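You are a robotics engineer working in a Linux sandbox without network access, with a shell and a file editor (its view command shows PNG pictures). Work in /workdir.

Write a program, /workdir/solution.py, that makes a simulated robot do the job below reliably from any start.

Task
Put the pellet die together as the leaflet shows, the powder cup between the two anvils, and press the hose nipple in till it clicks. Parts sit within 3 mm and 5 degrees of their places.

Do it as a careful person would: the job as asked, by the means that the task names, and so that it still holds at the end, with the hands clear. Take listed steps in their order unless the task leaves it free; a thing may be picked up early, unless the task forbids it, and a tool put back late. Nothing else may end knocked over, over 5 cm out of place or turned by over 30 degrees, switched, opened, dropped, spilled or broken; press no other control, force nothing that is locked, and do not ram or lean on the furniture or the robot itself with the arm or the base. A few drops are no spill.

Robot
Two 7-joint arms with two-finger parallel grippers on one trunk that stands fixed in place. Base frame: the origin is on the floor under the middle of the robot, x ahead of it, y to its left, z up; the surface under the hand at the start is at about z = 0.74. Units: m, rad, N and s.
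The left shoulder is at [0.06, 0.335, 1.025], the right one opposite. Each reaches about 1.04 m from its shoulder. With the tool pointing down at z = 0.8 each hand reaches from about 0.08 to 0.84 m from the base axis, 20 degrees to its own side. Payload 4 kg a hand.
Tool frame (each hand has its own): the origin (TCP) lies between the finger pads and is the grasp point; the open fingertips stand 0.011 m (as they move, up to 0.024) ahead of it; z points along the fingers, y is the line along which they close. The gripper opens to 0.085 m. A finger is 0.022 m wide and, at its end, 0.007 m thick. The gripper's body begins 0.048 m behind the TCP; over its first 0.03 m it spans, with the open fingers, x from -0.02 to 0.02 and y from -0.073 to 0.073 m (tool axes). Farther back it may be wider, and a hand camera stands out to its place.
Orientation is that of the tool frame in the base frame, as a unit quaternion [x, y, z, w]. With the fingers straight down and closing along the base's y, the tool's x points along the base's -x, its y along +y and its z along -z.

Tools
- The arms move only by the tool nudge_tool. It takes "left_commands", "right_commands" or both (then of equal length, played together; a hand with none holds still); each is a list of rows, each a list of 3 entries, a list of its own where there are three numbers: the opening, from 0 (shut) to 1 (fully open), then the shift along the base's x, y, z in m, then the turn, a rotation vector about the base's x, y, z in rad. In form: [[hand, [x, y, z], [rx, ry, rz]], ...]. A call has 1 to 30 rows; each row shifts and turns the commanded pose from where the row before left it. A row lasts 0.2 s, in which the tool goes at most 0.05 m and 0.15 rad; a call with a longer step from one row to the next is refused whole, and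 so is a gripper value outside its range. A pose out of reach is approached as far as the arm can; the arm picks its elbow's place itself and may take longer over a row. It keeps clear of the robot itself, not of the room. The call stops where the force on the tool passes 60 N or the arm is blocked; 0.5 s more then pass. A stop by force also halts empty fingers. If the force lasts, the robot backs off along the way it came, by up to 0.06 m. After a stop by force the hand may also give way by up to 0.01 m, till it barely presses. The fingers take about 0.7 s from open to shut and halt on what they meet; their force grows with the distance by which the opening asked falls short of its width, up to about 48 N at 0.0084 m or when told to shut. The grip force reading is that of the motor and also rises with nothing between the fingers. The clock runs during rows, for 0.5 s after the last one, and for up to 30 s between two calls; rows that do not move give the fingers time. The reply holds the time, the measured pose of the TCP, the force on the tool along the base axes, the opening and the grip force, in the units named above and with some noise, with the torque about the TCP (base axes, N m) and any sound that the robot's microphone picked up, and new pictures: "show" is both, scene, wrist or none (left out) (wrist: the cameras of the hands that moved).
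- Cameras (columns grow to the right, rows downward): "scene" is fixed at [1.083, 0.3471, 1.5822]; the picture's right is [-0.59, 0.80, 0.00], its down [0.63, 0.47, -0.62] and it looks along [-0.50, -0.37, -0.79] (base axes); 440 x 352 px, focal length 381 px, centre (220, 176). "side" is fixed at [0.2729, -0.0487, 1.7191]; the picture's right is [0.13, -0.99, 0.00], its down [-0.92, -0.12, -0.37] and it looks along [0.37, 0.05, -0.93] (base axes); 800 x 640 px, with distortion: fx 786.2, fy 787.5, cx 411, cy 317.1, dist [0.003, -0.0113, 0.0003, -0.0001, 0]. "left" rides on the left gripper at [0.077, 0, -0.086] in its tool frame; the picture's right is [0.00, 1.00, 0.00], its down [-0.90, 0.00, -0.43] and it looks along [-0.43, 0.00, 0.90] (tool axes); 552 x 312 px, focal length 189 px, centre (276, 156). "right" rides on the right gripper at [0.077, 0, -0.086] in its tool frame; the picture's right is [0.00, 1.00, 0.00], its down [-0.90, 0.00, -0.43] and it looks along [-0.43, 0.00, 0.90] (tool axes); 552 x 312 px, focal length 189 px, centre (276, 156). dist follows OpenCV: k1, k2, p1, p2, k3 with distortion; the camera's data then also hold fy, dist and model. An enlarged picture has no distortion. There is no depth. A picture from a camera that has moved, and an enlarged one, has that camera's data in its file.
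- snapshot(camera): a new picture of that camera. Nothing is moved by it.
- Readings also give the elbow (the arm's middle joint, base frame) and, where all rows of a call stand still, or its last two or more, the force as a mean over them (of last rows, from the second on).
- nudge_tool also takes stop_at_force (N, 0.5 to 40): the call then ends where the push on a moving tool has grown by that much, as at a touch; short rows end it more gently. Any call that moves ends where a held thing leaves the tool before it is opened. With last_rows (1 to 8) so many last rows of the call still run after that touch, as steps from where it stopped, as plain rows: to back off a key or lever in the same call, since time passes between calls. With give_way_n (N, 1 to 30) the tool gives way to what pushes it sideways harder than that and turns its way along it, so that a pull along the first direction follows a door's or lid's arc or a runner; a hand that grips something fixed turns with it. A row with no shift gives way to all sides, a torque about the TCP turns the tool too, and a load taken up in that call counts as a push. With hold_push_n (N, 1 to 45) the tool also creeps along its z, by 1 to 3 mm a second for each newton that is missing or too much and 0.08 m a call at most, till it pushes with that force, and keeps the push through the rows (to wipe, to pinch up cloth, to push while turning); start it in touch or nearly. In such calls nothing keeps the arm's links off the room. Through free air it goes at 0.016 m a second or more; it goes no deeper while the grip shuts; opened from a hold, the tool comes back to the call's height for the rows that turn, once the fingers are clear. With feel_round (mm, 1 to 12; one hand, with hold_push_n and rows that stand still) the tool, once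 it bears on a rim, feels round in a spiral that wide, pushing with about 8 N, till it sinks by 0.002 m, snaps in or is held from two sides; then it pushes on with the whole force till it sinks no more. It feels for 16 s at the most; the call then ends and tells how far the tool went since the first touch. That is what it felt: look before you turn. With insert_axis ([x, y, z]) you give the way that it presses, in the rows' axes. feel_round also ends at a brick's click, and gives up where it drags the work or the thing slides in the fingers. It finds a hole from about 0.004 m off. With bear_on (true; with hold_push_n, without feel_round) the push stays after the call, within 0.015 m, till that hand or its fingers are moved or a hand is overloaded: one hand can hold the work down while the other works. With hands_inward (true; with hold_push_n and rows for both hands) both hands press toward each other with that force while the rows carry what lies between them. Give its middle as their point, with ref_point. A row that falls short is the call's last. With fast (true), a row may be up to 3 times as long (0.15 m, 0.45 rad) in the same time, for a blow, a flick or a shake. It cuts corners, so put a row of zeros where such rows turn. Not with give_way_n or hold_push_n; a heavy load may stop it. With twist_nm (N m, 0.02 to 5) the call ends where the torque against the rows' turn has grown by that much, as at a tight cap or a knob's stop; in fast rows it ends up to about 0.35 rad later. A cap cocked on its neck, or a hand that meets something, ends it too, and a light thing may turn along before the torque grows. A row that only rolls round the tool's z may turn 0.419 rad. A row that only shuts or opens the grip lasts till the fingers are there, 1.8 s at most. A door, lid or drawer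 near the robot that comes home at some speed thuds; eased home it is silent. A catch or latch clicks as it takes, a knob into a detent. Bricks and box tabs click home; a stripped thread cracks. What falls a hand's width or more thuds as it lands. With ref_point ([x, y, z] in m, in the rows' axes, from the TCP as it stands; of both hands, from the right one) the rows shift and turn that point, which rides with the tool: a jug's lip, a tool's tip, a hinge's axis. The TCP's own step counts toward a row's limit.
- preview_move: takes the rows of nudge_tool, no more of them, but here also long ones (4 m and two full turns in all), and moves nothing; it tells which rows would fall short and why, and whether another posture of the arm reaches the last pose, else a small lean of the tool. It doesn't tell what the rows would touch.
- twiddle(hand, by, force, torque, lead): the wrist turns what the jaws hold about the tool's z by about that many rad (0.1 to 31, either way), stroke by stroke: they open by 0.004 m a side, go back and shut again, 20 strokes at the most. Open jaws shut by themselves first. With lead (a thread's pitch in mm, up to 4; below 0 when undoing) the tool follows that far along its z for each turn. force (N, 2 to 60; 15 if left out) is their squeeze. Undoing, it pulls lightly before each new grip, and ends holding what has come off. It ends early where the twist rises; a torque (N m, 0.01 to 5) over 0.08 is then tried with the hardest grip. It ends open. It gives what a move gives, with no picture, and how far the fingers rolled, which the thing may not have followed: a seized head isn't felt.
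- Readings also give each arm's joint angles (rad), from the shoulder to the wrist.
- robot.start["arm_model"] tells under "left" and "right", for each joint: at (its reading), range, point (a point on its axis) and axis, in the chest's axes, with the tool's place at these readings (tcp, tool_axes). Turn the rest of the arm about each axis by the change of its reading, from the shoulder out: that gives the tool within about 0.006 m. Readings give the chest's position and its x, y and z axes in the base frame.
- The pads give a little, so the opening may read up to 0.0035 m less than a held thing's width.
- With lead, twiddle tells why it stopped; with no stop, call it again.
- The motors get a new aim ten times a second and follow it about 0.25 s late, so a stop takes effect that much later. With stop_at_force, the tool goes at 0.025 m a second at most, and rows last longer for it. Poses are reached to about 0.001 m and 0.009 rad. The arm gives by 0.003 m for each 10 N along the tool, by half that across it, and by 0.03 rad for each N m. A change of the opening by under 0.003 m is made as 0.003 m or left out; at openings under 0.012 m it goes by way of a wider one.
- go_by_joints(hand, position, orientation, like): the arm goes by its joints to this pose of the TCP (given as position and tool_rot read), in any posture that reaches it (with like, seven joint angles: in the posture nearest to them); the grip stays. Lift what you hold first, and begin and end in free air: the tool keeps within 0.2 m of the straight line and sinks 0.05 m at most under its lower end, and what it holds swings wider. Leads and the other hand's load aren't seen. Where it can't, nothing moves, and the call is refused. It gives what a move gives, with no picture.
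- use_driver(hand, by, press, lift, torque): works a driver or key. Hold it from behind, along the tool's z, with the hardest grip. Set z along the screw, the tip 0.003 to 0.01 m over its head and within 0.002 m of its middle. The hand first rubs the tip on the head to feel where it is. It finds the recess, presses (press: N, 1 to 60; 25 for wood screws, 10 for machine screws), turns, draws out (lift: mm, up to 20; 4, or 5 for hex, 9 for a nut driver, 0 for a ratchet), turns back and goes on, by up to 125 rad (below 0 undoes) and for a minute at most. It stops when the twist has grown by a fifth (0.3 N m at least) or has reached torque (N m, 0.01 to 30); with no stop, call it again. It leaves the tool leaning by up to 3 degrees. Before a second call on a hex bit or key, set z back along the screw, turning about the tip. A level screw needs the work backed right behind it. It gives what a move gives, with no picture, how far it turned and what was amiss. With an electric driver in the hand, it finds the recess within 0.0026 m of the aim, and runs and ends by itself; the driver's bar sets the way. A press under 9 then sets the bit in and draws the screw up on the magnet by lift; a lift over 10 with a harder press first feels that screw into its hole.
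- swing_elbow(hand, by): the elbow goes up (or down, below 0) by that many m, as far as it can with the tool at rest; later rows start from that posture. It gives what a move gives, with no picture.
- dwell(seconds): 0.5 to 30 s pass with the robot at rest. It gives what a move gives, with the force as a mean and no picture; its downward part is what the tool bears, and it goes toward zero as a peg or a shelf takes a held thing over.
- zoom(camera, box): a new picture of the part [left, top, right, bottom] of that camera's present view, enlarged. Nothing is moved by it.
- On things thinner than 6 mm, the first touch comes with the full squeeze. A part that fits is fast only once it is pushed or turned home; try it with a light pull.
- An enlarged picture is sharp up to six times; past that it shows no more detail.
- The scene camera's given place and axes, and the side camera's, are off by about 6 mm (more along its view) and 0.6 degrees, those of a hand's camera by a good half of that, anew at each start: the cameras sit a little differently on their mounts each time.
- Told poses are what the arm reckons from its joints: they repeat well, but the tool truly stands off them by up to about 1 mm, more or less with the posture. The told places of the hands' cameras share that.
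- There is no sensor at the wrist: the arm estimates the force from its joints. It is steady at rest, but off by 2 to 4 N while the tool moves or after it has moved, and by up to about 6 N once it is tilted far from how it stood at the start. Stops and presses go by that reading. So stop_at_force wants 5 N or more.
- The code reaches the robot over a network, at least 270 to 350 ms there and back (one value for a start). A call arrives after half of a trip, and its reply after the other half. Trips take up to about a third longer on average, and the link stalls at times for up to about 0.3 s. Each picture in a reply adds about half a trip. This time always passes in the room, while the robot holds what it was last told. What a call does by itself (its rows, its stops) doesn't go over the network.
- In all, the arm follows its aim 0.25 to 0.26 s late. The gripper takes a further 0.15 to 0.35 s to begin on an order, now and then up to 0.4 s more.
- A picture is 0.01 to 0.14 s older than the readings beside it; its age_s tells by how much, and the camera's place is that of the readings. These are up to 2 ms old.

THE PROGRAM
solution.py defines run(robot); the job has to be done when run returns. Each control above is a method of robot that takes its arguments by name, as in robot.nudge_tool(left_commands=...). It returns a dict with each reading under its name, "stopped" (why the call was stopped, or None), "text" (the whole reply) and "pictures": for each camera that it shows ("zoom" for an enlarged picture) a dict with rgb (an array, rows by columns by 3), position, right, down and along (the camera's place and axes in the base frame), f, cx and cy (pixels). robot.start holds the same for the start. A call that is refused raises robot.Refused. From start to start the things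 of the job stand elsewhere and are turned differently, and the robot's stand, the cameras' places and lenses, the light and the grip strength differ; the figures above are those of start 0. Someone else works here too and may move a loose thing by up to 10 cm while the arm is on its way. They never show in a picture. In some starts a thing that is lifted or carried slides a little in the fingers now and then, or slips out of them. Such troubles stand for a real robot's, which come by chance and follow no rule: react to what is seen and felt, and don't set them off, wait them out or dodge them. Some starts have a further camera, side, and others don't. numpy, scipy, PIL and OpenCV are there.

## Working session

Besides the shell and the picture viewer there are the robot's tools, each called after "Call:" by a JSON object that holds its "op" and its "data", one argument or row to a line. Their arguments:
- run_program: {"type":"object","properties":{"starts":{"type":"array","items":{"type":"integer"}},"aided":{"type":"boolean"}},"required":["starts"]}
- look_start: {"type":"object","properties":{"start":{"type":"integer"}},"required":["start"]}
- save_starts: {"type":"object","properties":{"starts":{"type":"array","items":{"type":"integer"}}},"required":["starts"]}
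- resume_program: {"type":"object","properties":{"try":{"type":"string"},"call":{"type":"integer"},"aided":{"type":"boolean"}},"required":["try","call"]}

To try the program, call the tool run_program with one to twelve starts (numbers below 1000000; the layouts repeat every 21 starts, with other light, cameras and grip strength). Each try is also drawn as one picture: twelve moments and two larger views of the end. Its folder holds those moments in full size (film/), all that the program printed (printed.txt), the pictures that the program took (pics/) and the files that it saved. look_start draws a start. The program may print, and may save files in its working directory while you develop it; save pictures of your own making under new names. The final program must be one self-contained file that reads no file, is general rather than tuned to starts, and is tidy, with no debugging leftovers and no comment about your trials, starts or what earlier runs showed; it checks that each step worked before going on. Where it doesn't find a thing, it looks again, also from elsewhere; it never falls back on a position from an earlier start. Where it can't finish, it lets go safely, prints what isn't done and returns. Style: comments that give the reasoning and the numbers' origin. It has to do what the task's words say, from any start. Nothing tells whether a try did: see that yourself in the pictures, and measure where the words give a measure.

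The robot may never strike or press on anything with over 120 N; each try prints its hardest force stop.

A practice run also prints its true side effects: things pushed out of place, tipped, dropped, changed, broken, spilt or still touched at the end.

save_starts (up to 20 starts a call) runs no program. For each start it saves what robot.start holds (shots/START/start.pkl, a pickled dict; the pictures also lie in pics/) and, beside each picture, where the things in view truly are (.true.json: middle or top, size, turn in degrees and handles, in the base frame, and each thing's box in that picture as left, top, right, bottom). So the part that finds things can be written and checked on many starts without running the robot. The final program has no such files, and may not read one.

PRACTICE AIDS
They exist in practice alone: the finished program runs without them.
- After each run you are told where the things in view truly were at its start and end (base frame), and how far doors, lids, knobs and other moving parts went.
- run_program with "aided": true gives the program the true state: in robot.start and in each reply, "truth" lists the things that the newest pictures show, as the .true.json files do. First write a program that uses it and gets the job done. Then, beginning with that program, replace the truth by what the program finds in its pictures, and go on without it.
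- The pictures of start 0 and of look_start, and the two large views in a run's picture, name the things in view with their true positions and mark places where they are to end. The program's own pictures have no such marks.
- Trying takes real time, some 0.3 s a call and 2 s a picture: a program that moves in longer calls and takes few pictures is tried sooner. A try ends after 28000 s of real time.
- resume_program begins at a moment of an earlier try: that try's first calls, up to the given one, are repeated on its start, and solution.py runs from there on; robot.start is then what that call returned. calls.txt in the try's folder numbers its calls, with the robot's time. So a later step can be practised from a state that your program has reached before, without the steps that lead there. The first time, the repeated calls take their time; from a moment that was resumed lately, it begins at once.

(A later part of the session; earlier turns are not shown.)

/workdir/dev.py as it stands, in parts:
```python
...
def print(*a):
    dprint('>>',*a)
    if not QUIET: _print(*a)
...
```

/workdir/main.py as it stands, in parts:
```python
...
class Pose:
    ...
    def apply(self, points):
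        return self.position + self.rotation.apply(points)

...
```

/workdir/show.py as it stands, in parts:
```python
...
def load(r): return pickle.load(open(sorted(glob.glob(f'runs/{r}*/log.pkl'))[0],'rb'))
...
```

View /workdir/start0/pics/000_side.png

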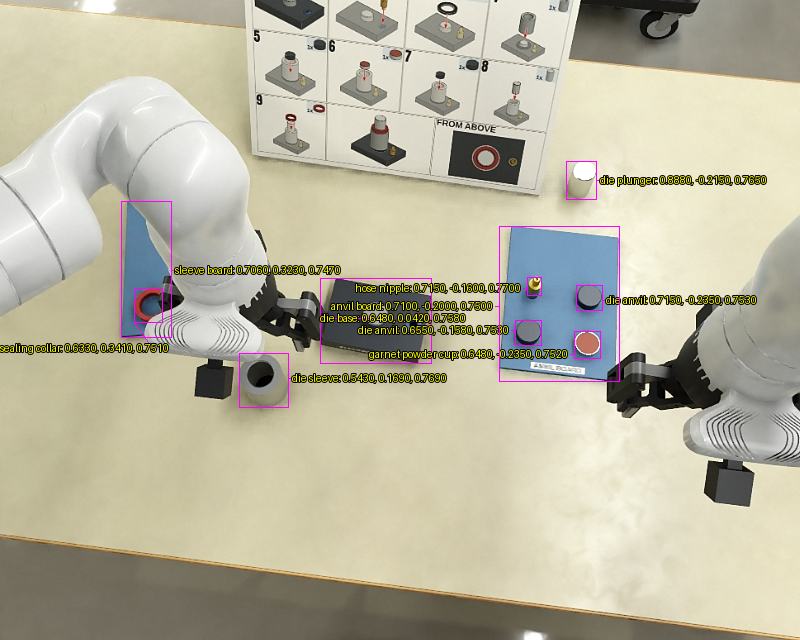

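```bash
cd /workdir && sed -n 335,370p main.py; ./lg 016_start4 1 110
```

```text
    for back, thick, wide in ((0, 0.007, 0.011), (0.012, 0.008, 0.011), (0.022, 0.013, 0.012), (0.035, 0.018, 0.014),
                              (0.05, 0.03, 0.019), (0.07, 0.036, 0.02), (0.09, 0.036, 0.02)):
        points += [[x, side * (half + y), tip - back] for side in (-1, 1)
                   for x in (-wide, 0, wide) for y in (0, thick / 2, thick)]
    points += [MOUNT.position + [x, y, 0.012] for x in (-0.02, 0.02) for y in (-0.02, 0.02)]
    return np.array(points)


class Hand:
    def __init__(self, robot, side, sounds):
        self.robot, self.side, self.sounds = robot, side, sounds
        self.sign = 1 if side == "left" else -1
        self.model = robot.start["arm_model"][side]
        self.shoulder = (np.array(robot.start["chest position"])
                         + np.array(self.model["point"][1]) @ np.array(robot.start["chest axes"]))
        self.mount = MOUNT
        self.held = self.origin = None
        self.heading, self.tilt = 0.0, np.radians(25)
        self.read(robot.start)
        self.aim = self.pose
        self.asked = FULL_OPENING

    def read(self, reply):
        self.pose = Pose(np.array(reply[f"{self.side}_position"]), Rotation.from_quat(reply[f"{self.side}_tool_rot"]))
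        self.opening = reply[f"{self.side}_opening"]

    def send(self, steps, **options):
        rows = [[float(np.clip(self.asked / FULL_OPENING, 0, 1)), list(shift), list(turn)] for shift, turn in steps]
        reply = self.robot.nudge_tool(**{f"{self.side}_commands": rows}, **options)
        self.read(reply)
        self.sounds += re.findall(r"\w+", " ".join(re.findall(r"heard:(.*)", reply["text"])))
        return reply["stopped"]

    def move(self, *poses, stride=0.03, **options):
        steps, last = [], self.aim
        for pose in poses:
  #1 t3.3 l n8 ask85.0  [0.4294 0.1637 1.0725] F [-1.3 0.5 -0.4] o 0.0853 g 0.1 
  #2 t5.2 l n5 ask85.0  [0.51 0.2507 1.06] F [-0.2 0.3 -0.2] o 0.0853 g 0.0 
  #4 t9.3 r n8 ask85.0  [0.4097 -0.2082 1.0882] F [-3.0 -0.7 0.2] o 0.0853 g 0.1 
  #5 t11.1 r n5 ask85.0  [0.5108 -0.1997 1.0609] F [-2.7 -0.4 0.3] o 0.0853 g 0.1 
  #7 t12.9 l n2 ask85.0  [0.5101 0.2503 1.0599] F [-0.2 -0.4 0.2] o 0.0853 g 0.1 
  #9 MEAS search port ok sup 1.00 top [0.681  0.0201 0.7597] d [ 0.6 -1.1 -2.3] lean 0.7 
  #10 MEAS search base ok sup 0.86 top [0.6931 0.0695 0.7758] d [-0.4 -0.7 -0.2] lean 0.4 err [-3.   1.6 -0.2] tt 0
  #11 MEAS search sleeve ok sup 1.00 top [0.6628 0.2169 0.7969] d [ 2.4 -0.2 -7.1] lean 0.5 err [-2.4  1.  -1.1] tt 0
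  #12 MEAS search seal ok sup 0.75 top [0.7081 0.3415 0.7566] d [-1.3 -0.6  5.6] lean 0.3 err [-0.9  1.5 -1.9] tt 0
  #13 MEAS search collar ok sup 0.83 top [0.6836 0.4181 0.7556] d [ 1.2  0.9 -0.4] lean 0.5 err [-2.4  1.1 -0.4] tt 0
  #14 MEAS search plunger ok sup 0.93 top [0.8067 0.0494 0.7905] d [ 2.2 -1.7 -5.5] lean 0.7 err [-4.6  1.6  0.5] tt 0
  #15 MEAS search anvil NO sup 0.32 top [0.789  0.0633 0.7611] d [ 0.6 -4.9  1.1] lean 18.8 err [ 82.2 172.6   1.4] tt 0
  #16 MEAS search anvil NO sup 0.32 top [0.7919 0.0603 0.7643] d [-3.5  2.1  4.3] lean 1.1 err [ 86.9 168.4   4.3] tt 0
  #17 t21.1 l n6 ask85.0  [0.48 0.3304 0.98] F [1.0 -1.9 -0.3] o 0.0853 g 0.1 
  #18 t22.3 r n2 ask85.0  [0.5107 -0.2 1.0604] F [-3.0 -0.2 0.4] o 0.0853 g 0.1 
  #20 MEAS search cup ok sup 1.00 top [ 0.6768 -0.1797  0.7588] d [-0.3 -0.8  0.8] lean 0.4 err [-2.2 -0.7  0.8] tt 0
  #21 MEAS search nipple ok sup 0.93 top [ 0.7647 -0.1103  0.7878] d [0.6 0.6 0.8] lean 0.6 err [-0.5 -0.4 -2.7] tt 0
  #22 MEAS search anvil ok sup 0.82 top [ 0.7037 -0.1086  0.7586] d [-0.4  0.3 -1.4] lean 0.3 err [-1.3 -0.6 -1.4] tt 0
  #23 MEAS search anvil ok sup 0.89 top [ 0.7636 -0.1857  0.7583] d [-0.5  0.2 -1.7] lean 0.3 err [-1.4 -0.7 -1.7] tt 0
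PLAN hose nipple right [18. 16.]
  #24 t29.0 r n16 ask28.0  [0.7152 -0.1272 0.8437] F [-1.2 -0.3 1.3] o 0.0281 g 0.0 
  #25 MEAS aim_at nipple ok sup 0.98 top [ 0.7645 -0.1102  0.7914] d [-0.2  0.1  3.6] lean 0.3 err [-0.6 -0.3  0.9] tt 0
  #26 t31.2 r n4 ask28.0  [0.7629 -0.1102 0.8265] F [-1.8 -1.5 -0.3] o 0.0281 g 0.0 
  #27 MEAS aim_at nipple ok sup 0.95 top [ 0.7646 -0.1102  0.7909] d [ 0.1  0.1 -0.5] lean 0.3 err [-0.5 -0.2  0.4] tt 0
  #28 t34.9 r n12 ask28.0 {'saf': 8} [0.7631 -0.1101 0.7907] F [-1.5 -0.8 1.2] o 0.0281 g 0.1 
  #29 t36.5 r n1 ask0.0  [0.7632 -0.1103 0.791] F [-1.1 -1.0 1.1] o 0.0156 g 56.7 
  #30 t37.9 r n3 ask0.0  [0.764 -0.1105 0.8133] F [-1.0 -1.1 -1.0] o 0.0156 g 56.9 
  #31 MEAS check_hold nipple ok sup 0.86 top [ 0.7654 -0.1099  0.8129] d [0.2 0.5 0.1] lean 0.1 err [-0.6  0.1 -0.6] tt 0
  #32 t41.0 r n9 ask0.0  [0.6357 -0.007 0.8597] F [-0.9 0.1 -1.2] o 0.0156 g 56.4 
  #33 MEAS check_hold nipple ok sup 0.81 top [ 0.6369 -0.0064  0.8586] d [-0.1 -0.1 -0.4] lean 0.6 err [-0.1 -0.6 -0.9] tt 1
  #34 MEAS insert port ok sup 1.00 top [0.6828 0.0192 0.7612] d [ 1.7 -0.8 -0.8] lean 0.0 
  #35 t43.9 r n5 ask0.0  [0.6815 0.0184 0.8062] F [-2.1 -0.5 -1.0] o 0.0156 g 57.1 
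  #36 MEAS check_hold nipple ok sup 0.85 top [0.683  0.0192 0.8057] d [0.2 0.1 0.4] lean 0.1 err [ 0.   0.3 -0.8] tt 0
  PEEK 36 [('nipple' [0.683 0.019 0.786] 0)]
  #37 t46.5 r n7 ask0.0 {'saf': 7} [0.6818 0.0189 0.7941] F [-1.2 -0.9 1.9] o 0.0156 g 56.4 stopped in row 7 (right hand): FORCE
  #38 MEAS check_hold nipple ok sup 0.87 top [0.6833 0.0197 0.794 ] d [-0.  -0.  -0.2] lean 0.2 err [-0.8 -0.3 -0.5] tt 0
  PEEK 38 [('nipple' [0.684 0.02 0.774] 0)]
  #39 t48.4 r n1 ask24.0  [0.6819 0.0189 0.7941] F [-0.8 -0.9 1.3] o 0.0244 g 0.0 
  PEEK 39 [('nipple' [0.684 0.02 0.774] 0)]
  #40 t50.0 r n4 ask24.0  [0.6815 0.0184 0.8297] F [-2.4 -0.8 0.5] o 0.0244 g 0.0 
  #41 t51.6 r n4 ask24.0  [0.6377 -0.0089 0.8442] F [-2.4 1.3 0.6] o 0.0244 g 0.1 
  #42 MEAS confirm nipple ok sup 1.00 top [0.6831 0.0197 0.7943] d [0.4 0.5 2.1] lean 0.3 err [-0.9 -0.4 -0.2] tt 0
  PEEK 42 [('nipple' [0.684 0.02 0.774] 0)]
  #43 t54.2 r n4 ask0.0  [0.6776 0.0165 0.8261] F [-0.7 -0.2 -0.1] o 0.0 g 45.9 
  #44 t56.3 r n5 ask0.0 {'saf': 6} [0.6775 0.0161 0.818] F [-0.9 -0.1 1.4] o 0.0 g 46.9 stopped in row 5 (right hand): FORCE
  #45 t59.1 r n10 ask0.0 {'hold_push_n': 18 'insert_axis': [0 0 -1] 'give_way_n': 3} [0.6781 0.0174 0.8174] F [-4.7 -2.1 18.2] o 0.0 g 47.0 
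  #46 t61.9 r n10 ask0.0 {'hold_push_n': 24 'insert_axis': [0 0 -1] 'give_way_n': 3} [0.6784 0.0176 0.8171] F [-5.1 -2.3 24.9] o 0.0 g 47.1 
  #47 t64.7 r n10 ask0.0 {'hold_push_n': 30 'insert_axis': [0 0 -1] 'give_way_n': 3} [0.6765 0.0159 0.8162] F [-3.8 -2.4 29.3] o 0.0 g 47.1 heard: snap
  #48 t66.9 r n7 ask0.0  [0.6711 0.0126 0.8512] F [-1.6 -0.3 -1.4] o 0.0 g 45.7 
  #49 t68.3 r n3 ask50.0  [0.6378 -0.0075 0.8442] F [-1.9 -0.6 0.7] o 0.0504 g 0.1 
  #50 MEAS confirm nipple ok sup 0.98 top [0.683  0.0194 0.7933] d [0.2 0.2 1.1] lean 0.2 err [-0.  -0.7 -0.2] tt 0
  PEEK 50 [('nipple' [0.683 0.02 0.773] 0)]
  #51 t72.5 r n14 ask50.0  [0.4799 -0.3309 0.9792] F [-2.0 -0.2 0.9] o 0.05 g 0.0 
PLAN base seal left [ 1. 16.]
  #52 t75.7 l n12 ask64.0  [0.6613 0.3372 0.838] F [-1.0 -0.2 -0.1] o 0.0643 g 0.0 
  #53 MEAS aim_at seal ok sup 0.75 top [0.7084 0.3413 0.7579] d [ 0.3 -0.3  1.3] lean 0.9 err [-0.6  1.3 -0.6] tt 0
  #54 t78.8 l n5 ask64.0  [0.7084 0.3417 0.7889] F [-0.1 0.0 -1.3] o 0.0643 g 0.1 
  #55 MEAS aim_at seal ok sup 0.81 top [0.7086 0.3413 0.7584] d [0.2 0.  0.4] lean 0.2 err [-0.4  1.3 -0.1] tt 0
  #56 t81.1 l n5 ask64.0 {'saf': 8} [0.708 0.3412 0.7764] F [-0.1 0.1 -1.7] o 0.0643 g 0.0 
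  #57 t83.2 l n1 ask45.0  [0.7083 0.3415 0.7769] F [-0.1 0.8 -0.1] o 0.0456 g 1.2 
  #58 t84.6 l n3 ask45.0  [0.7084 0.3413 0.7986] F [0.5 -1.2 0.6] o 0.0452 g 1.0 
  #59 MEAS check_hold seal ok sup 0.60 top [0.7106 0.3425 0.7812] d [1.8 0.8 1.1] lean 1.8 err [0.7 1.4 3.7] tt 1
  #60 t88.1 l n11 ask45.0  [0.6588 0.106 0.8422] F [-0.6 1.5 -0.4] o 0.0456 g 1.2 
  #61 MEAS check_hold seal ok sup 0.70 top [0.6602 0.1057 0.8216] d [-0.5  0.3 -3.4] lean 5.6 err [0.4 0.5 0.1] tt 1
  #62 MEAS insert base ok sup 1.00 top [0.6953 0.0692 0.7753] d [0.5 0.5 0.1] lean 0.2 err [-0.7  1.2 -0.7] tt 0
  #63 t91.0 l n5 ask45.0  [0.695 0.0689 0.804] F [-1.2 0.1 0.6] o 0.0456 g 0.8 
  #64 MEAS check_hold seal ok sup 0.73 top [0.6952 0.0699 0.7846] d [ 0.2 -0.2  0.6] lean 1.4 err [ 0.2 -0.1  1.1] tt 6
  #65 t92.5 l n1 ask45.0  [0.6952 0.0686 0.8043] F [-0.5 -0.1 0.1] o 0.0456 g 0.8 
  #66 t93.5 l n1 ask45.0  [0.6953 0.0685 0.8042] F [-0.5 -0.1 0.0] o 0.0456 g 1.0 
  #67 t94.5 l n1 ask45.0  [0.6953 0.0685 0.8042] F [-0.5 0.0 -0.1] o 0.0456 g 1.0 
  PEEK 67 [('seal' [0.695 0.07 0.781] 7)]
  #68 t95.7 l n2 ask45.0 {'saf': 7} [0.6947 0.0673 0.8001] F [-1.1 0.0 -0.3] o 0.0452 g 0.1 
  PEEK 68 [('seal' [0.695 0.07 0.775] 22)]
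  #69 t97.3 l n1 ask60.0  [0.6948 0.0678 0.7998] F [-1.0 -0.5 -0.6] o 0.06 g 0.1 
  PEEK 69 [('seal' [0.696 0.069 0.773] 20)]
  #70 t98.7 l n3 ask60.0  [0.6953 0.068 0.8268] F [-0.2 -0.1 -0.6] o 0.06 g 0.0 
  #71 t100.3 l n4 ask60.0  [0.663 0.1024 0.8397] F [-0.3 -1.3 0.7] o 0.06 g 0.1 
  #72 MEAS confirm seal NO sup 0.40 top [0.6953 0.0703 0.7593] d [-0.   1.1 -7. ] lean 15.3 err [ -0.8   0.7 -16.1] tt 20
  PEEK 72 [('seal' [0.696 0.069 0.773] 20)]
>> NOT CONFIRMED base seal
PLAN die sleeve left [-11.  16.]
  #73 t103.5 l n7 ask64.0  [0.6164 0.2218 0.846] F [-0.6 -0.6 0.2] o 0.064 g 0.1 
  #74 MEAS aim_at sleeve ok sup 0.97 top [0.664  0.2172 0.7976] d [1.2 0.2 0.6] lean 0.4 err [-0.8  1.1 -0.4] tt 0
  #75 t105.4 l n3 ask64.0  [0.664 0.2176 0.8288] F [-1.4 1.7 -0.8] o 0.064 g 0.1 
  #76 MEAS aim_at sleeve ok sup 0.97 top [0.664  0.2171 0.7979] d [-0.  -0.1  0.3] lean 0.6 err [-1.2  1.3 -0.1] tt 0
  #77 t108.9 l n11 ask64.0 {'saf': 8} [0.6631 0.2181 0.7951] F [-0.5 -1.2 0.0] o 0.064 g 0.0 
  #78 t110.5 l n1 ask40.0  [0.6637 0.2168 0.7956] F [-0.1 -1.6 -0.8] o 0.052 g 56.7 
  #79 t111.9 l n3 ask40.0  [0.6637 0.2176 0.8171] F [-1.0 -0.4 -7.0] o 0.052 g 56.9 
  #80 MEAS check_hold sleeve ok sup 0.97 top [0.6643 0.2178 0.8189] d [ 0.2 -0.5 -0.6] lean 1.6 err [ 0.1  0.6 -0. ] tt 0
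  #81 t114.8 l n8 ask40.0  [0.6455 0.0857 0.8747] F [-0.8 -0.7 -5.8] o 0.052 g 56.5 
  #82 MEAS check_hold sleeve ok sup 0.94 top [0.6459 0.086  0.8771] d [ 0.   0.  -0.1] lean 1.9 err [0.8 0.6 0.1] tt 0
  #83 MEAS insert base ok sup 0.71 top [0.6951 0.0693 0.7755] d [-0.2  0.2  0.2] lean 0.3 err [-0.9  1.4 -0.5] tt 0
  #84 t117.5 l n5 ask40.0  [0.6948 0.0688 0.8378] F [-1.1 -2.6 -3.6] o 0.052 g 56.7 
  #85 MEAS check_hold sleeve ok sup 0.94 top [0.6953 0.069  0.8399] d [-0.1  0.   0.2] lean 0.7 err [-0.   0.9 -0.1] tt 1
  #86 t119.0 l n1 ask40.0  [0.6943 0.0691 0.8375] F [-2.7 -4.2 1.4] o 0.052 g 57.2 
  #87 t120.0 l n1 ask40.0  [0.6942 0.069 0.8369] F [-1.8 -3.9 0.5] o 0.052 g 56.6 
  #88 t121.0 l n1 ask40.0  [0.6941 0.0688 0.8367] F [-2.1 -3.7 1.1] o 0.052 g 57.0 
  PEEK 88 [('sleeve' [0.695 0.068 0.81] 0)]
  #89 t122.5 l n7 ask40.0 {'saf': 7} [0.694 0.0701 0.836] F [-2.2 -1.1 -2.2] o 0.052 g 57.2 stopped in row 3 (left hand): FORCE
  #90 MEAS check_hold sleeve ok sup 0.96 top [0.6941 0.0705 0.838 ] d [-0.3  0.2  0.1] lean 0.5 err [-0.7  0.5  0. ] tt 0
  #91 t125.8 l n10 ask40.0 {'hold_push_n': 8 'insert_axis': [0 0 -1] 'feel_round': 3} [0.6941 0.0703 0.8284] F [-1.8 -1.3 -2.4] o 0.052 g 56.9 the left tool went since the first touch: [-0.0008 0.0 -0.0071] | stopped in row 10 (left hand): it sank and bears ag
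  #92 MEAS check_hold sleeve ok sup 0.98 top [0.6939 0.0707 0.8308] d [-0.1  0.   0. ] lean 2.0 err [-0.3  1.  -0.2] tt 2
>> Trying again: the die sleeve does not go in.
  #93 t128.1 l n5 ask40.0  [0.645 0.0857 0.8748] F [0.5 -0.3 -4.9] o 0.052 g 57.1 
  #94 MEAS check_hold sleeve ok sup 0.93 top [0.6452 0.0857 0.8764] d [ 0.  -0.  -0.4] lean 3.4 err [ 0.6  0.7 -0.5] tt 1
  #95 MEAS insert base ok sup 0.99 top [0.695  0.0693 0.7756] d [-0.1 -0.1  0.1] lean 0.1 err [-1.   1.3 -0.4] tt 0
  #96 t131.0 l n5 ask40.0  [0.6951 0.0693 0.8351] F [-0.1 -0.5 -6.7] o 0.052 g 56.9 
  #97 MEAS check_hold sleeve ok sup 0.97 top [0.6952 0.0697 0.8378] d [-0.   0.   0.3] lean 1.4 err [-0.3  1.2 -0.2] tt 2
  PEEK 97 [('sleeve' [0.695 0.069 0.809] 2)]
  #98 t133.4 l n7 ask40.0 {'saf': 7} [0.6953 0.069 0.8283] F [-0.5 -0.6 -5.4] o 0.052 g 57.0 stopped in row 6 (left hand): FORCE
```

```bash
cd /workdir && cat solution.py | head -60; cat runs/017_start43/printed.txt | head -40; python -c "
import pickle
d=pickle.load(open('shots/0/start.pkl','rb'))
print(d['arm_model'])
print(d.keys())
"
```

```text
import numpy as np
from scipy.spatial.transform import Rotation as R
Z=[0,0,0]
def sh(r,tag):
    ex=[l for l in r['text'].split('\n') if not any(l.startswith(a) for a in ('clock','left_','right_','chest')) and 'joints allow' not in l]
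    print(tag,r['left_position'],r['left_joint angles'],r['left_elbow'],' | '.join(ex)[:400])
def run(robot):
    sh(robot.start,'start')
    N=lambda rows,**k: robot.nudge_tool(left_commands=rows,**k)
    o=.52
    r=robot.preview_move(left_commands=[[o,[-.03,-.22,.05],[0,0,-.3]]]); print(r['text'][:600])
    for i in range(5):
        r=N([[o,[-.006,-.044,.01],[0,0,-.06]]]); sh(r,i)
    for i in range(3):
        r=robot.swing_elbow(hand='left',by=-0.04); sh(r,'swing')
        r=N([[o,[0,-.03,0],Z]]); sh(r,i)
start [0.699, 0.1716, 0.7985] [2.965, -1.016, 2.384, 1.372, 0.911, 0.801, -0.559] [0.413, 0.376, 1.25] 2.96 times; it has an f, cx and cy of its own
left hand would fall short: row 1 (row 1: joint 1 at its end (1 is at the shoulder); short by 0.08 m and 0.105 rad; another posture of the arm reaches the last pose)
0 [0.694, 0.1297, 0.8083] [3.026, -1.019, 2.36, 1.339, 0.915, 0.84, -0.56] [0.4159, 0.3551, 1.2491] 
1 [0.6874, 0.0835, 0.8195] [3.06, -1.066, 2.229, 1.292, 1.012, 0.937, -0.592] [0.4261, 0.344, 1.2329] 
2 [0.6819, 0.0401, 0.8289] [3.06, -1.225, 1.89, 1.229, 1.304, 1.18, -0.67] [0.4539, 0.3481, 1.1731] 
3 [0.6792, 0.0289, 0.831] [3.058, -1.367, 1.627, 1.215, 1.534, 1.37, -0.695] [0.47, 0.352, 1.116] left hand out of reach, approached as far as the arm can: row 1 (row 1: joint 1 at its end (1 is at the shoulder); short by 0.035 m and 0.052 rad)
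4 [0.6793, 0.0289, 0.8311] [3.058, -1.367, 1.627, 1.215, 1.534, 1.37, -0.695] [0.47, 0.352, 1.116] left hand out of reach, approached as far as the arm can: row 1 (row 1: joint 1 at its end (1 is at the shoulder); short by 0.046 m and 0.052 rad)
swing [0.6791, 0.0288, 0.8309] [3.06, -1.391, 1.583, 1.215, 1.571, 1.403, -0.696] [0.4721, 0.3519, 1.106] left hand out of reach, approached as far as the arm can: row 1
0 [0.6793, 0.0289, 0.8312] [3.06, -1.391, 1.583, 1.215, 1.571, 1.403, -0.696] [0.4721, 0.3519, 1.106] left hand out of reach, approached as far as the arm can: row 1 (row 1: joint 1 at its end (1 is at the shoulder); short by 0.03 m and 0.0 rad)
swing [0.6793, 0.0289, 0.831] [3.06, -1.4, 1.567, 1.215, 1.587, 1.417, -0.696] [0.4731, 0.352, 1.1019] left hand out of reach, approached as far as the arm can: row 1
1 [0.6803, 0.0295, 0.831] [3.06, -1.401, 1.566, 1.213, 1.587, 1.415, -0.695] [0.4729, 0.3531, 1.102] left hand out of reach, approached as far as the arm can: row 1 (row 1: joint 1 at its end (1 is at the shoulder); short by 0.03 m and 0.0 rad)
swing [0.6802, 0.0294, 0.8309] [3.06, -1.401, 1.567, 1.213, 1.587, 1.415, -0.695] [0.4729, 0.352, 1.1021] left hand out of reach, approached as far as the arm can: row 1
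2 [0.6808, 0.0285, 0.8318] [3.063, -1.398, 1.567, 1.208, 1.587, 1.417, -0.702] [0.4732, 0.3509, 1.1031] left hand out of reach, approached as far as the arm can: row 1 (row 1: joint 1 at its end (1 is at the shoulder); short by 0.03 m and 0.0 rad)
{'left': {'at': [0.02688, 0.58783, -0.63617, 1.34547, 0.34662, 1.31929, 2.47348], 'range': [[-3.05433, 3.05433], [-2.19911, 2.19911], [-3.05433, 3.05433], [0.03491, 2.53073], [-3.05433, 3.05433], [-2.04204, 2.04204], [-3.05433, 3.05433]], 'point': [[0.06, 0.33, -0.1284], [0.0601, 0.3354, 0.0], [0.1769, 0.3386, 0.1751], [0.2903, 0.3304, 0.3522], [0.4455, 0.2004, 0.3025], [0.526, 0.1367, 0.2761], [0.5258, 0.1366, 0.1086]], 'axis': [[0.0, 0.0, -1.0], [0.0268, 0.9996, 0.0], [0.5544, -0.0149, 0.8321], [0.5158, 0.7908, -0.3295], [0.7605, -0.5997, -0.2489], [0.6191, 0.7853, -0.0004], [-0.0003, -0.0002, -1.0]], 'slides': [False, False, False, False, False, False, False], 'tcp': [0.5257, 0.1365, -0.0334], 'tool_axes': [[-1.0, -0.0005, 0.0003], [-0.0005, 1.0, -0.0002], [-0.0003, -0.0002, -1.0]]}, 'right': {'at': [-0.60144, 0.58503, -1.32418, 1.45892, 0.56601, 1.52821, 2.43962], 'range': [[-3.05433, 3.05433], [-2.19911, 2.19911], [-3.05433, 3.05433], [0.03491, 2.53073], [-3.05433, 3.05433], [-2.04204, 2.04204], [-3.05433, 3.05433]], 'point': [[0.06, -0.33, -0.1284], [0.057, -0.3344, 0.0], [0.1491, -0.4054, 0.1754], [0.2416, -0.467, 0.3542], [0.3972, -0.3283, 0.3491], [0.4779, -0.2598, 0.3447], [0.478, -0.2595, 0.1773]], 'axis': [[0.0, 0.0, 1.0], [0.5659, 0.8245, 0.0], [-0.4553, 0.3125, -0.8337], [-0.5284, 0.6588, 0.5355], [-0.7629, -0.6452, 0.0409], [-0.6458, 0.7635, -0.0003], [-0.0015, -0.0009, 1.0]], 'slides': [False, False, False, False, False, False, False], 'tcp': [0.4783, -0.2594, 0.0352], 'tool_axes': [[-1.0, 0.0, -0.0015], [0.0, 1.0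, 0.0009], [0.0015, 0.0009, -1.0]]}}
dict_keys(['stopped', 'text', 'clock', 'left_position', 'left_tool_rot', 'left_contact_force', 'left_torque', 'left_opening', 'left_grip_force', 'left_joint angles', 'left_elbow', 'right_position', 'right_tool_rot', 'right_contact_force', 'right_torque', 'right_opening', 'right_grip_force', 'right_joint angles', 'right_elbow', 'chest position', 'chest axes', 'pictures', 'arm_model'])
```

```bash
cd /workdir && cat > solution.py <<'EOF'
import numpy as np
from scipy.spatial.transform import Rotation as R
def sh(r,s):
    ex=[l for l in r['text'].split('\n') if not any(l.startswith(a) for a in ('clock','left_','right_','chest')) and 'joints allow' not in l]
    open('log.txt','a').write(f"{s} {r['clock']} {r[s+'_position']} {r[s+'_joint angles']} {r[s+'_elbow']} {' | '.join(ex)[:300]}\n")
def run(robot):
    for s,y,like in (('left',.25,[-0.2,0.5,-0.6,1.5,0.3,0.9,-0.7]),('right',-.2,[-0.2,0.5,-0.6,1.5,0.3,0.9,-0.7])):
        sh(robot.start,s)
        try:
            r=robot.go_by_joints(hand=s,position=[.6,y,1.06],orientation=R.from_euler('ZYX',[0,-np.radians(25),np.pi]).as_quat().tolist(),like=like)
            sh(r,s)
        except robot.Refused as e: open('log.txt','a').write(str(e)+'\n')
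EOF
python - <<'EOF'
import pickle,numpy as np
for i in range(40):
    d=pickle.load(open(f'/workdir/shots/{i}/start.pkl','rb'))
    print(i,d['left_position'],d['right_position'],d['right_joint angles'][:3],d['left_joint angles'][:3],d['chest position'])
EOF
```

```text
0 [0.5257, 0.1364, 0.9915] [0.4782, -0.2593, 1.06] [-0.602, 0.585, -1.325] [0.026, 0.588, -0.635] [0.0001, -0.0001, 1.0247]
1 [0.4515, 0.0841, 1.0753] [0.4461, -0.3109, 1.0729] [-0.852, 0.588, -1.527] [0.33, 0.389, -0.356] [0.0, -0.0, 1.0247]
2 [0.5063, 0.1956, 1.0395] [0.4857, -0.244, 1.0065] [-0.515, 0.599, -1.18] [-0.106, 0.461, -0.635] [0.0, 0.0, 1.0249]
3 [0.4848, 0.2451, 1.0581] [0.4837, -0.2483, 1.0706] [-0.518, 0.527, -1.187] [-0.101, 0.333, -0.419] [-0.0001, 0.0, 1.0248]
4 [0.4297, 0.1637, 1.0723] [0.41, -0.2079, 1.0881] [-0.574, 0.365, -1.274] [-0.08, 0.297, -0.679] [-0.0001, 0.0, 1.0247]
5 [0.448, 0.1039, 1.0739] [0.4993, -0.3467, 0.9945] [0.661, 0.506, 1.08] [0.253, 0.363, -0.407] [-0.0001, 0.0001, 1.0248]
6 [0.4405, 0.131, 1.0633] [0.4664, -0.2799, 1.0834] [-0.684, 0.536, -1.351] [-0.031, 0.379, -0.75] [0.0, 0.0001, 1.0248]
7 [0.5235, 0.1454, 1.0088] [0.4885, -0.2381, 1.0675] [-0.482, 0.55, -1.189] [-0.073, 0.606, -0.808] [0.0, -0.0002, 1.0246]
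8 [0.4379, 0.1413, 1.0837] [0.529, -0.3797, 1.03] [0.489, 0.52, 0.986] [-0.058, 0.351, -0.754] [-0.0, -0.0, 1.0249]
9 [0.4398, 0.1365, 1.0544] [0.5058, -0.1981, 0.996] [-0.246, 0.559, -0.874] [-0.049, 0.379, -0.759] [0.0002, 0.0, 1.0248]
10 [0.546, 0.3078, 0.9855] [0.5118, -0.1829, 0.9995] [-0.185, 0.565, -0.833] [-0.342, 0.55, -0.637] [-0.0001, 0.0, 1.0246]
11 [0.4394, 0.136, 1.0516] [0.4863, -0.2429, 1.0484] [-0.487, 0.527, -1.126] [0.154, 0.321, -0.44] [-0.0003, 0.0001, 1.0248]
12 [0.492, 0.2314, 1.0358] [0.4821, -0.2502, 1.0275] [-0.543, 0.578, -1.21] [-0.091, 0.374, -0.454] [0.0, 0.0, 1.0248]
13 [0.4968, 0.2191, 1.0052] [0.5047, -0.2017, 1.0008] [-0.271, 0.557, -0.904] [-0.319, 0.524, -0.901] [-0.0001, -0.0, 1.0247]
14 [0.52, 0.1596, 0.9911] [0.4786, -0.2576, 1.0384] [-0.583, 0.572, -1.255] [0.016, 0.538, -0.557] [-0.0, -0.0001, 1.0249]
15 [0.429, 0.1657, 1.0844] [0.4839, -0.248, 1.0425] [-0.543, 0.583, -1.248] [-0.005, 0.267, -0.562] [0.0001, 0.0, 1.0249]
16 [0.4856, 0.2437, 1.0177] [0.5156, -0.1709, 0.9889] [-0.133, 0.579, -0.787] [-0.281, 0.412, -0.702] [0.0001, -0.0, 1.0248]
17 [0.5094, 0.1895, 1.0024] [0.4035, -0.2204, 1.0876] [-0.642, 0.33, -1.281] [-0.084, 0.492, -0.611] [-0.0001, -0.0001, 1.0247]
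18 [0.4988, 0.2153, 0.9954] [0.4802, -0.2541, 1.0007] [-0.564, 0.613, -1.229] [-0.175, 0.468, -0.651] [-0.0002, -0.0, 1.025]
19 [0.449, 0.0991, 1.0738] [0.5023, -0.3752, 1.0282] [0.513, 0.435, 0.932] [0.257, 0.372, -0.417] [0.0001, -0.0002, 1.025]
20 [0.4901, 0.2341, 0.9986] [0.4441, -0.1163, 1.0657] [0.084, 0.379, -0.625] [-0.262, 0.447, -0.712] [-0.0, 0.0002, 1.0249]
21 [0.5074, 0.1937, 1.002] [0.5052, -0.2002, 1.0376] [-0.25, 0.52, -0.881] [-0.164, 0.515, -0.735] [-0.0, -0.0, 1.0247]
22 [0.4513, 0.0878, 1.0563] [0.453, -0.3004, 1.0866] [-0.787, 0.541, -1.438] [0.241, 0.408, -0.482] [-0.0001, 0.0001, 1.0247]
23 [0.4184, 0.1905, 1.0885] [0.4046, -0.2182, 1.0901] [-0.628, 0.333, -1.278] [-0.138, 0.227, -0.644] [0.0001, -0.0001, 1.0249]
24 [0.4387, 0.1374, 1.0698] [0.4843, -0.2469, 1.0746] [-0.51, 0.524, -1.182] [0.0, 0.347, -0.672] [-0.0, -0.0, 1.0247]
25 [0.4222, 0.1822, 1.0859] [0.4349, -0.1508, 1.062] [-0.068, 0.333, -0.717] [0.063, 0.216, -0.408] [-0.0001, 0.0, 1.0248]
26 [0.5189, 0.1607, 1.0334] [0.5102, -0.3643, 0.9966] [0.503, 0.469, 0.883] [-0.094, 0.555, -0.778] [-0.0, 0.0002, 1.0248]
27 [0.4465, 0.1101, 1.0684] [0.4706, -0.2714, 1.0793] [-0.646, 0.543, -1.328] [0.202, 0.361, -0.464] [0.0001, -0.0, 1.0248]
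28 [0.4989, 0.2153, 1.0486] [0.4912, -0.2323, 1.0286] [-0.45, 0.562, -1.119] [-0.07, 0.396, -0.487] [0.0, -0.0001, 1.0249]
29 [0.5147, 0.1734, 0.9853] [0.4667, -0.2781, 1.0081] [-0.7, 0.703, -1.457] [-0.108, 0.562, -0.724] [0.0001, 0.0001, 1.0248]
30 [0.4992, 0.2147, 1.0282] [0.4139, -0.2008, 1.09] [-0.478, 0.319, -1.124] [-0.422, 0.639, -1.211] [0.0001, -0.0001, 1.0248]
31 [0.4997, 0.2135, 0.996] [0.52, -0.1572, 1.0361] [-0.003, 0.522, -0.621] [-0.307, 0.546, -0.911] [-0.0, 0.0, 1.0249]
32 [0.5342, 0.0994, 0.9889] [0.5423, -0.3374, 0.9918] [0.545, 0.567, 0.937] [0.168, 0.618, -0.52] [0.0001, 0.0, 1.0247]
33 [0.5039, 0.2035, 0.9941] [0.4737, -0.2665, 1.0497] [-0.642, 0.613, -1.377] [-0.122, 0.478, -0.614] [0.0, -0.0002, 1.0247]
34 [0.4189, 0.1873, 1.0896] [0.4877, -0.2396, 1.0188] [-0.456, 0.538, -1.065] [-0.079, 0.223, -0.579] [0.0001, -0.0001, 1.0248]
35 [0.5307, 0.1196, 1.0249] [0.4732, -0.2675, 1.0392] [-0.628, 0.569, -1.283] [0.127, 0.569, -0.527] [0.0001, 0.0, 1.0248]
36 [0.496, 0.2215, 1.0523] [0.5135, -0.1758, 1.0017] [-0.159, 0.569, -0.817] [-0.11, 0.391, -0.527] [-0.0001, 0.0001, 1.025]
37 [0.4306, 0.1607, 1.0763] [0.4263, -0.1729, 1.0908] [-0.183, 0.293, -0.798] [0.065, 0.269, -0.48] [-0.0, -0.0001, 1.0249]
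38 [0.5022, 0.2076, 1.0081] [0.4879, -0.2411, 1.0082] [-0.494, 0.586, -1.152] [-0.283, 0.539, -0.899] [0.0, -0.0, 1.0247]
39 [0.4306, 0.1613, 1.0802] [0.5127, -0.1799, 1.0121] [-0.169, 0.555, -0.824] [0.068, 0.265, -0.475] [0.0001, 0.0003, 1.0247]
```

```bash
cd /workdir && cat > ik.py <<'EOF'
import pickle,numpy as np
from scipy.spatial.transform import Rotation as R
from scipy.optimize import least_squares
np.set_printoptions(precision=3,suppress=True,linewidth=200)
d=pickle.load(open('shots/0/start.pkl','rb'))
def fk(side,q):
    m=d['arm_model'][side]; P=np.array(m['point']+[m['tcp']]); A=np.array(m['axis']); T=R.from_matrix(np.array(m['tool_axes']).T)
    for i in range(7):
        r=R.from_rotvec(A[i]/np.linalg.norm(A[i])*(q[i]-m['at'][i])); c=P[i].copy()
        P[i:]=c+r.apply(P[i:]-c); A[i+1:]=r.apply(A[i+1:]) if i<6 else A[i+1:]; T=r*T
    P=P+d['chest position']
    return P[7],T,P[3]
def ik(side,p,rot,q1):
    f=lambda x:(lambda o:np.r_[o[0]-p,(o[1]*rot.inv()).as_rotvec()*.3])(fk(side,np.r_[q1,x]))
    s=least_squares(f,[.5,-.6,1.5,.3,.9,-.7]); q=np.r_[q1,s.x]
    return q,fk(side,q)[2],s.cost
if __name__=='__main__':
  for side,y in(('left',.25),('right',-.2)):
    for q1 in (0.2,0,-.2,-.4,-.6):
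        print(side,*ik(side,np.array([.6,y,1.06]),R.from_euler('ZYX',[0,-np.radians(25),np.pi]),q1))
EOF
python ik.py
```

```text
left [ 0.2    0.277  0.013  1.58   0.1    0.857 -0.237] [0.174 0.312 1.429] 9.215014058024743e-28
left [ 0.     0.292 -0.254  1.573  0.221  0.869 -0.336] [0.18  0.335 1.428] 1.3902434085023833e-21
left [-0.2    0.325 -0.535  1.566  0.361  0.894 -0.447] [0.188 0.362 1.424] 1.639307158203303e-27
left [-0.4    0.394 -0.85   1.559  0.547  0.949 -0.591] [0.202 0.398 1.415] 2.8103618874200817e-25
left [-0.6    0.606 -1.336  1.553  0.919  1.149 -0.856] [0.248 0.471 1.374] 1.0854756415950597e-27
right [ 0.2    0.313 -0.144  1.535  0.233  0.893 -0.437] [ 0.187 -0.31   1.425] 2.2244306627135515e-17
right [ 0.     0.34  -0.427  1.527  0.373  0.919 -0.547] [ 0.198 -0.336  1.422] 3.3241972107523877e-28
right [-0.2    0.397 -0.737  1.52   0.548  0.971 -0.678] [ 0.214 -0.369  1.414] 1.834686776175962e-27
right [-0.4    0.538 -1.143  1.514  0.827  1.107 -0.875] [ 0.25  -0.42   1.389] 5.9792206227220375e-28
right [-0.6    0.708 -1.53   1.602  1.077  1.22  -1.024] [ 0.275 -0.491  1.349] 0.0003209807885189111
```

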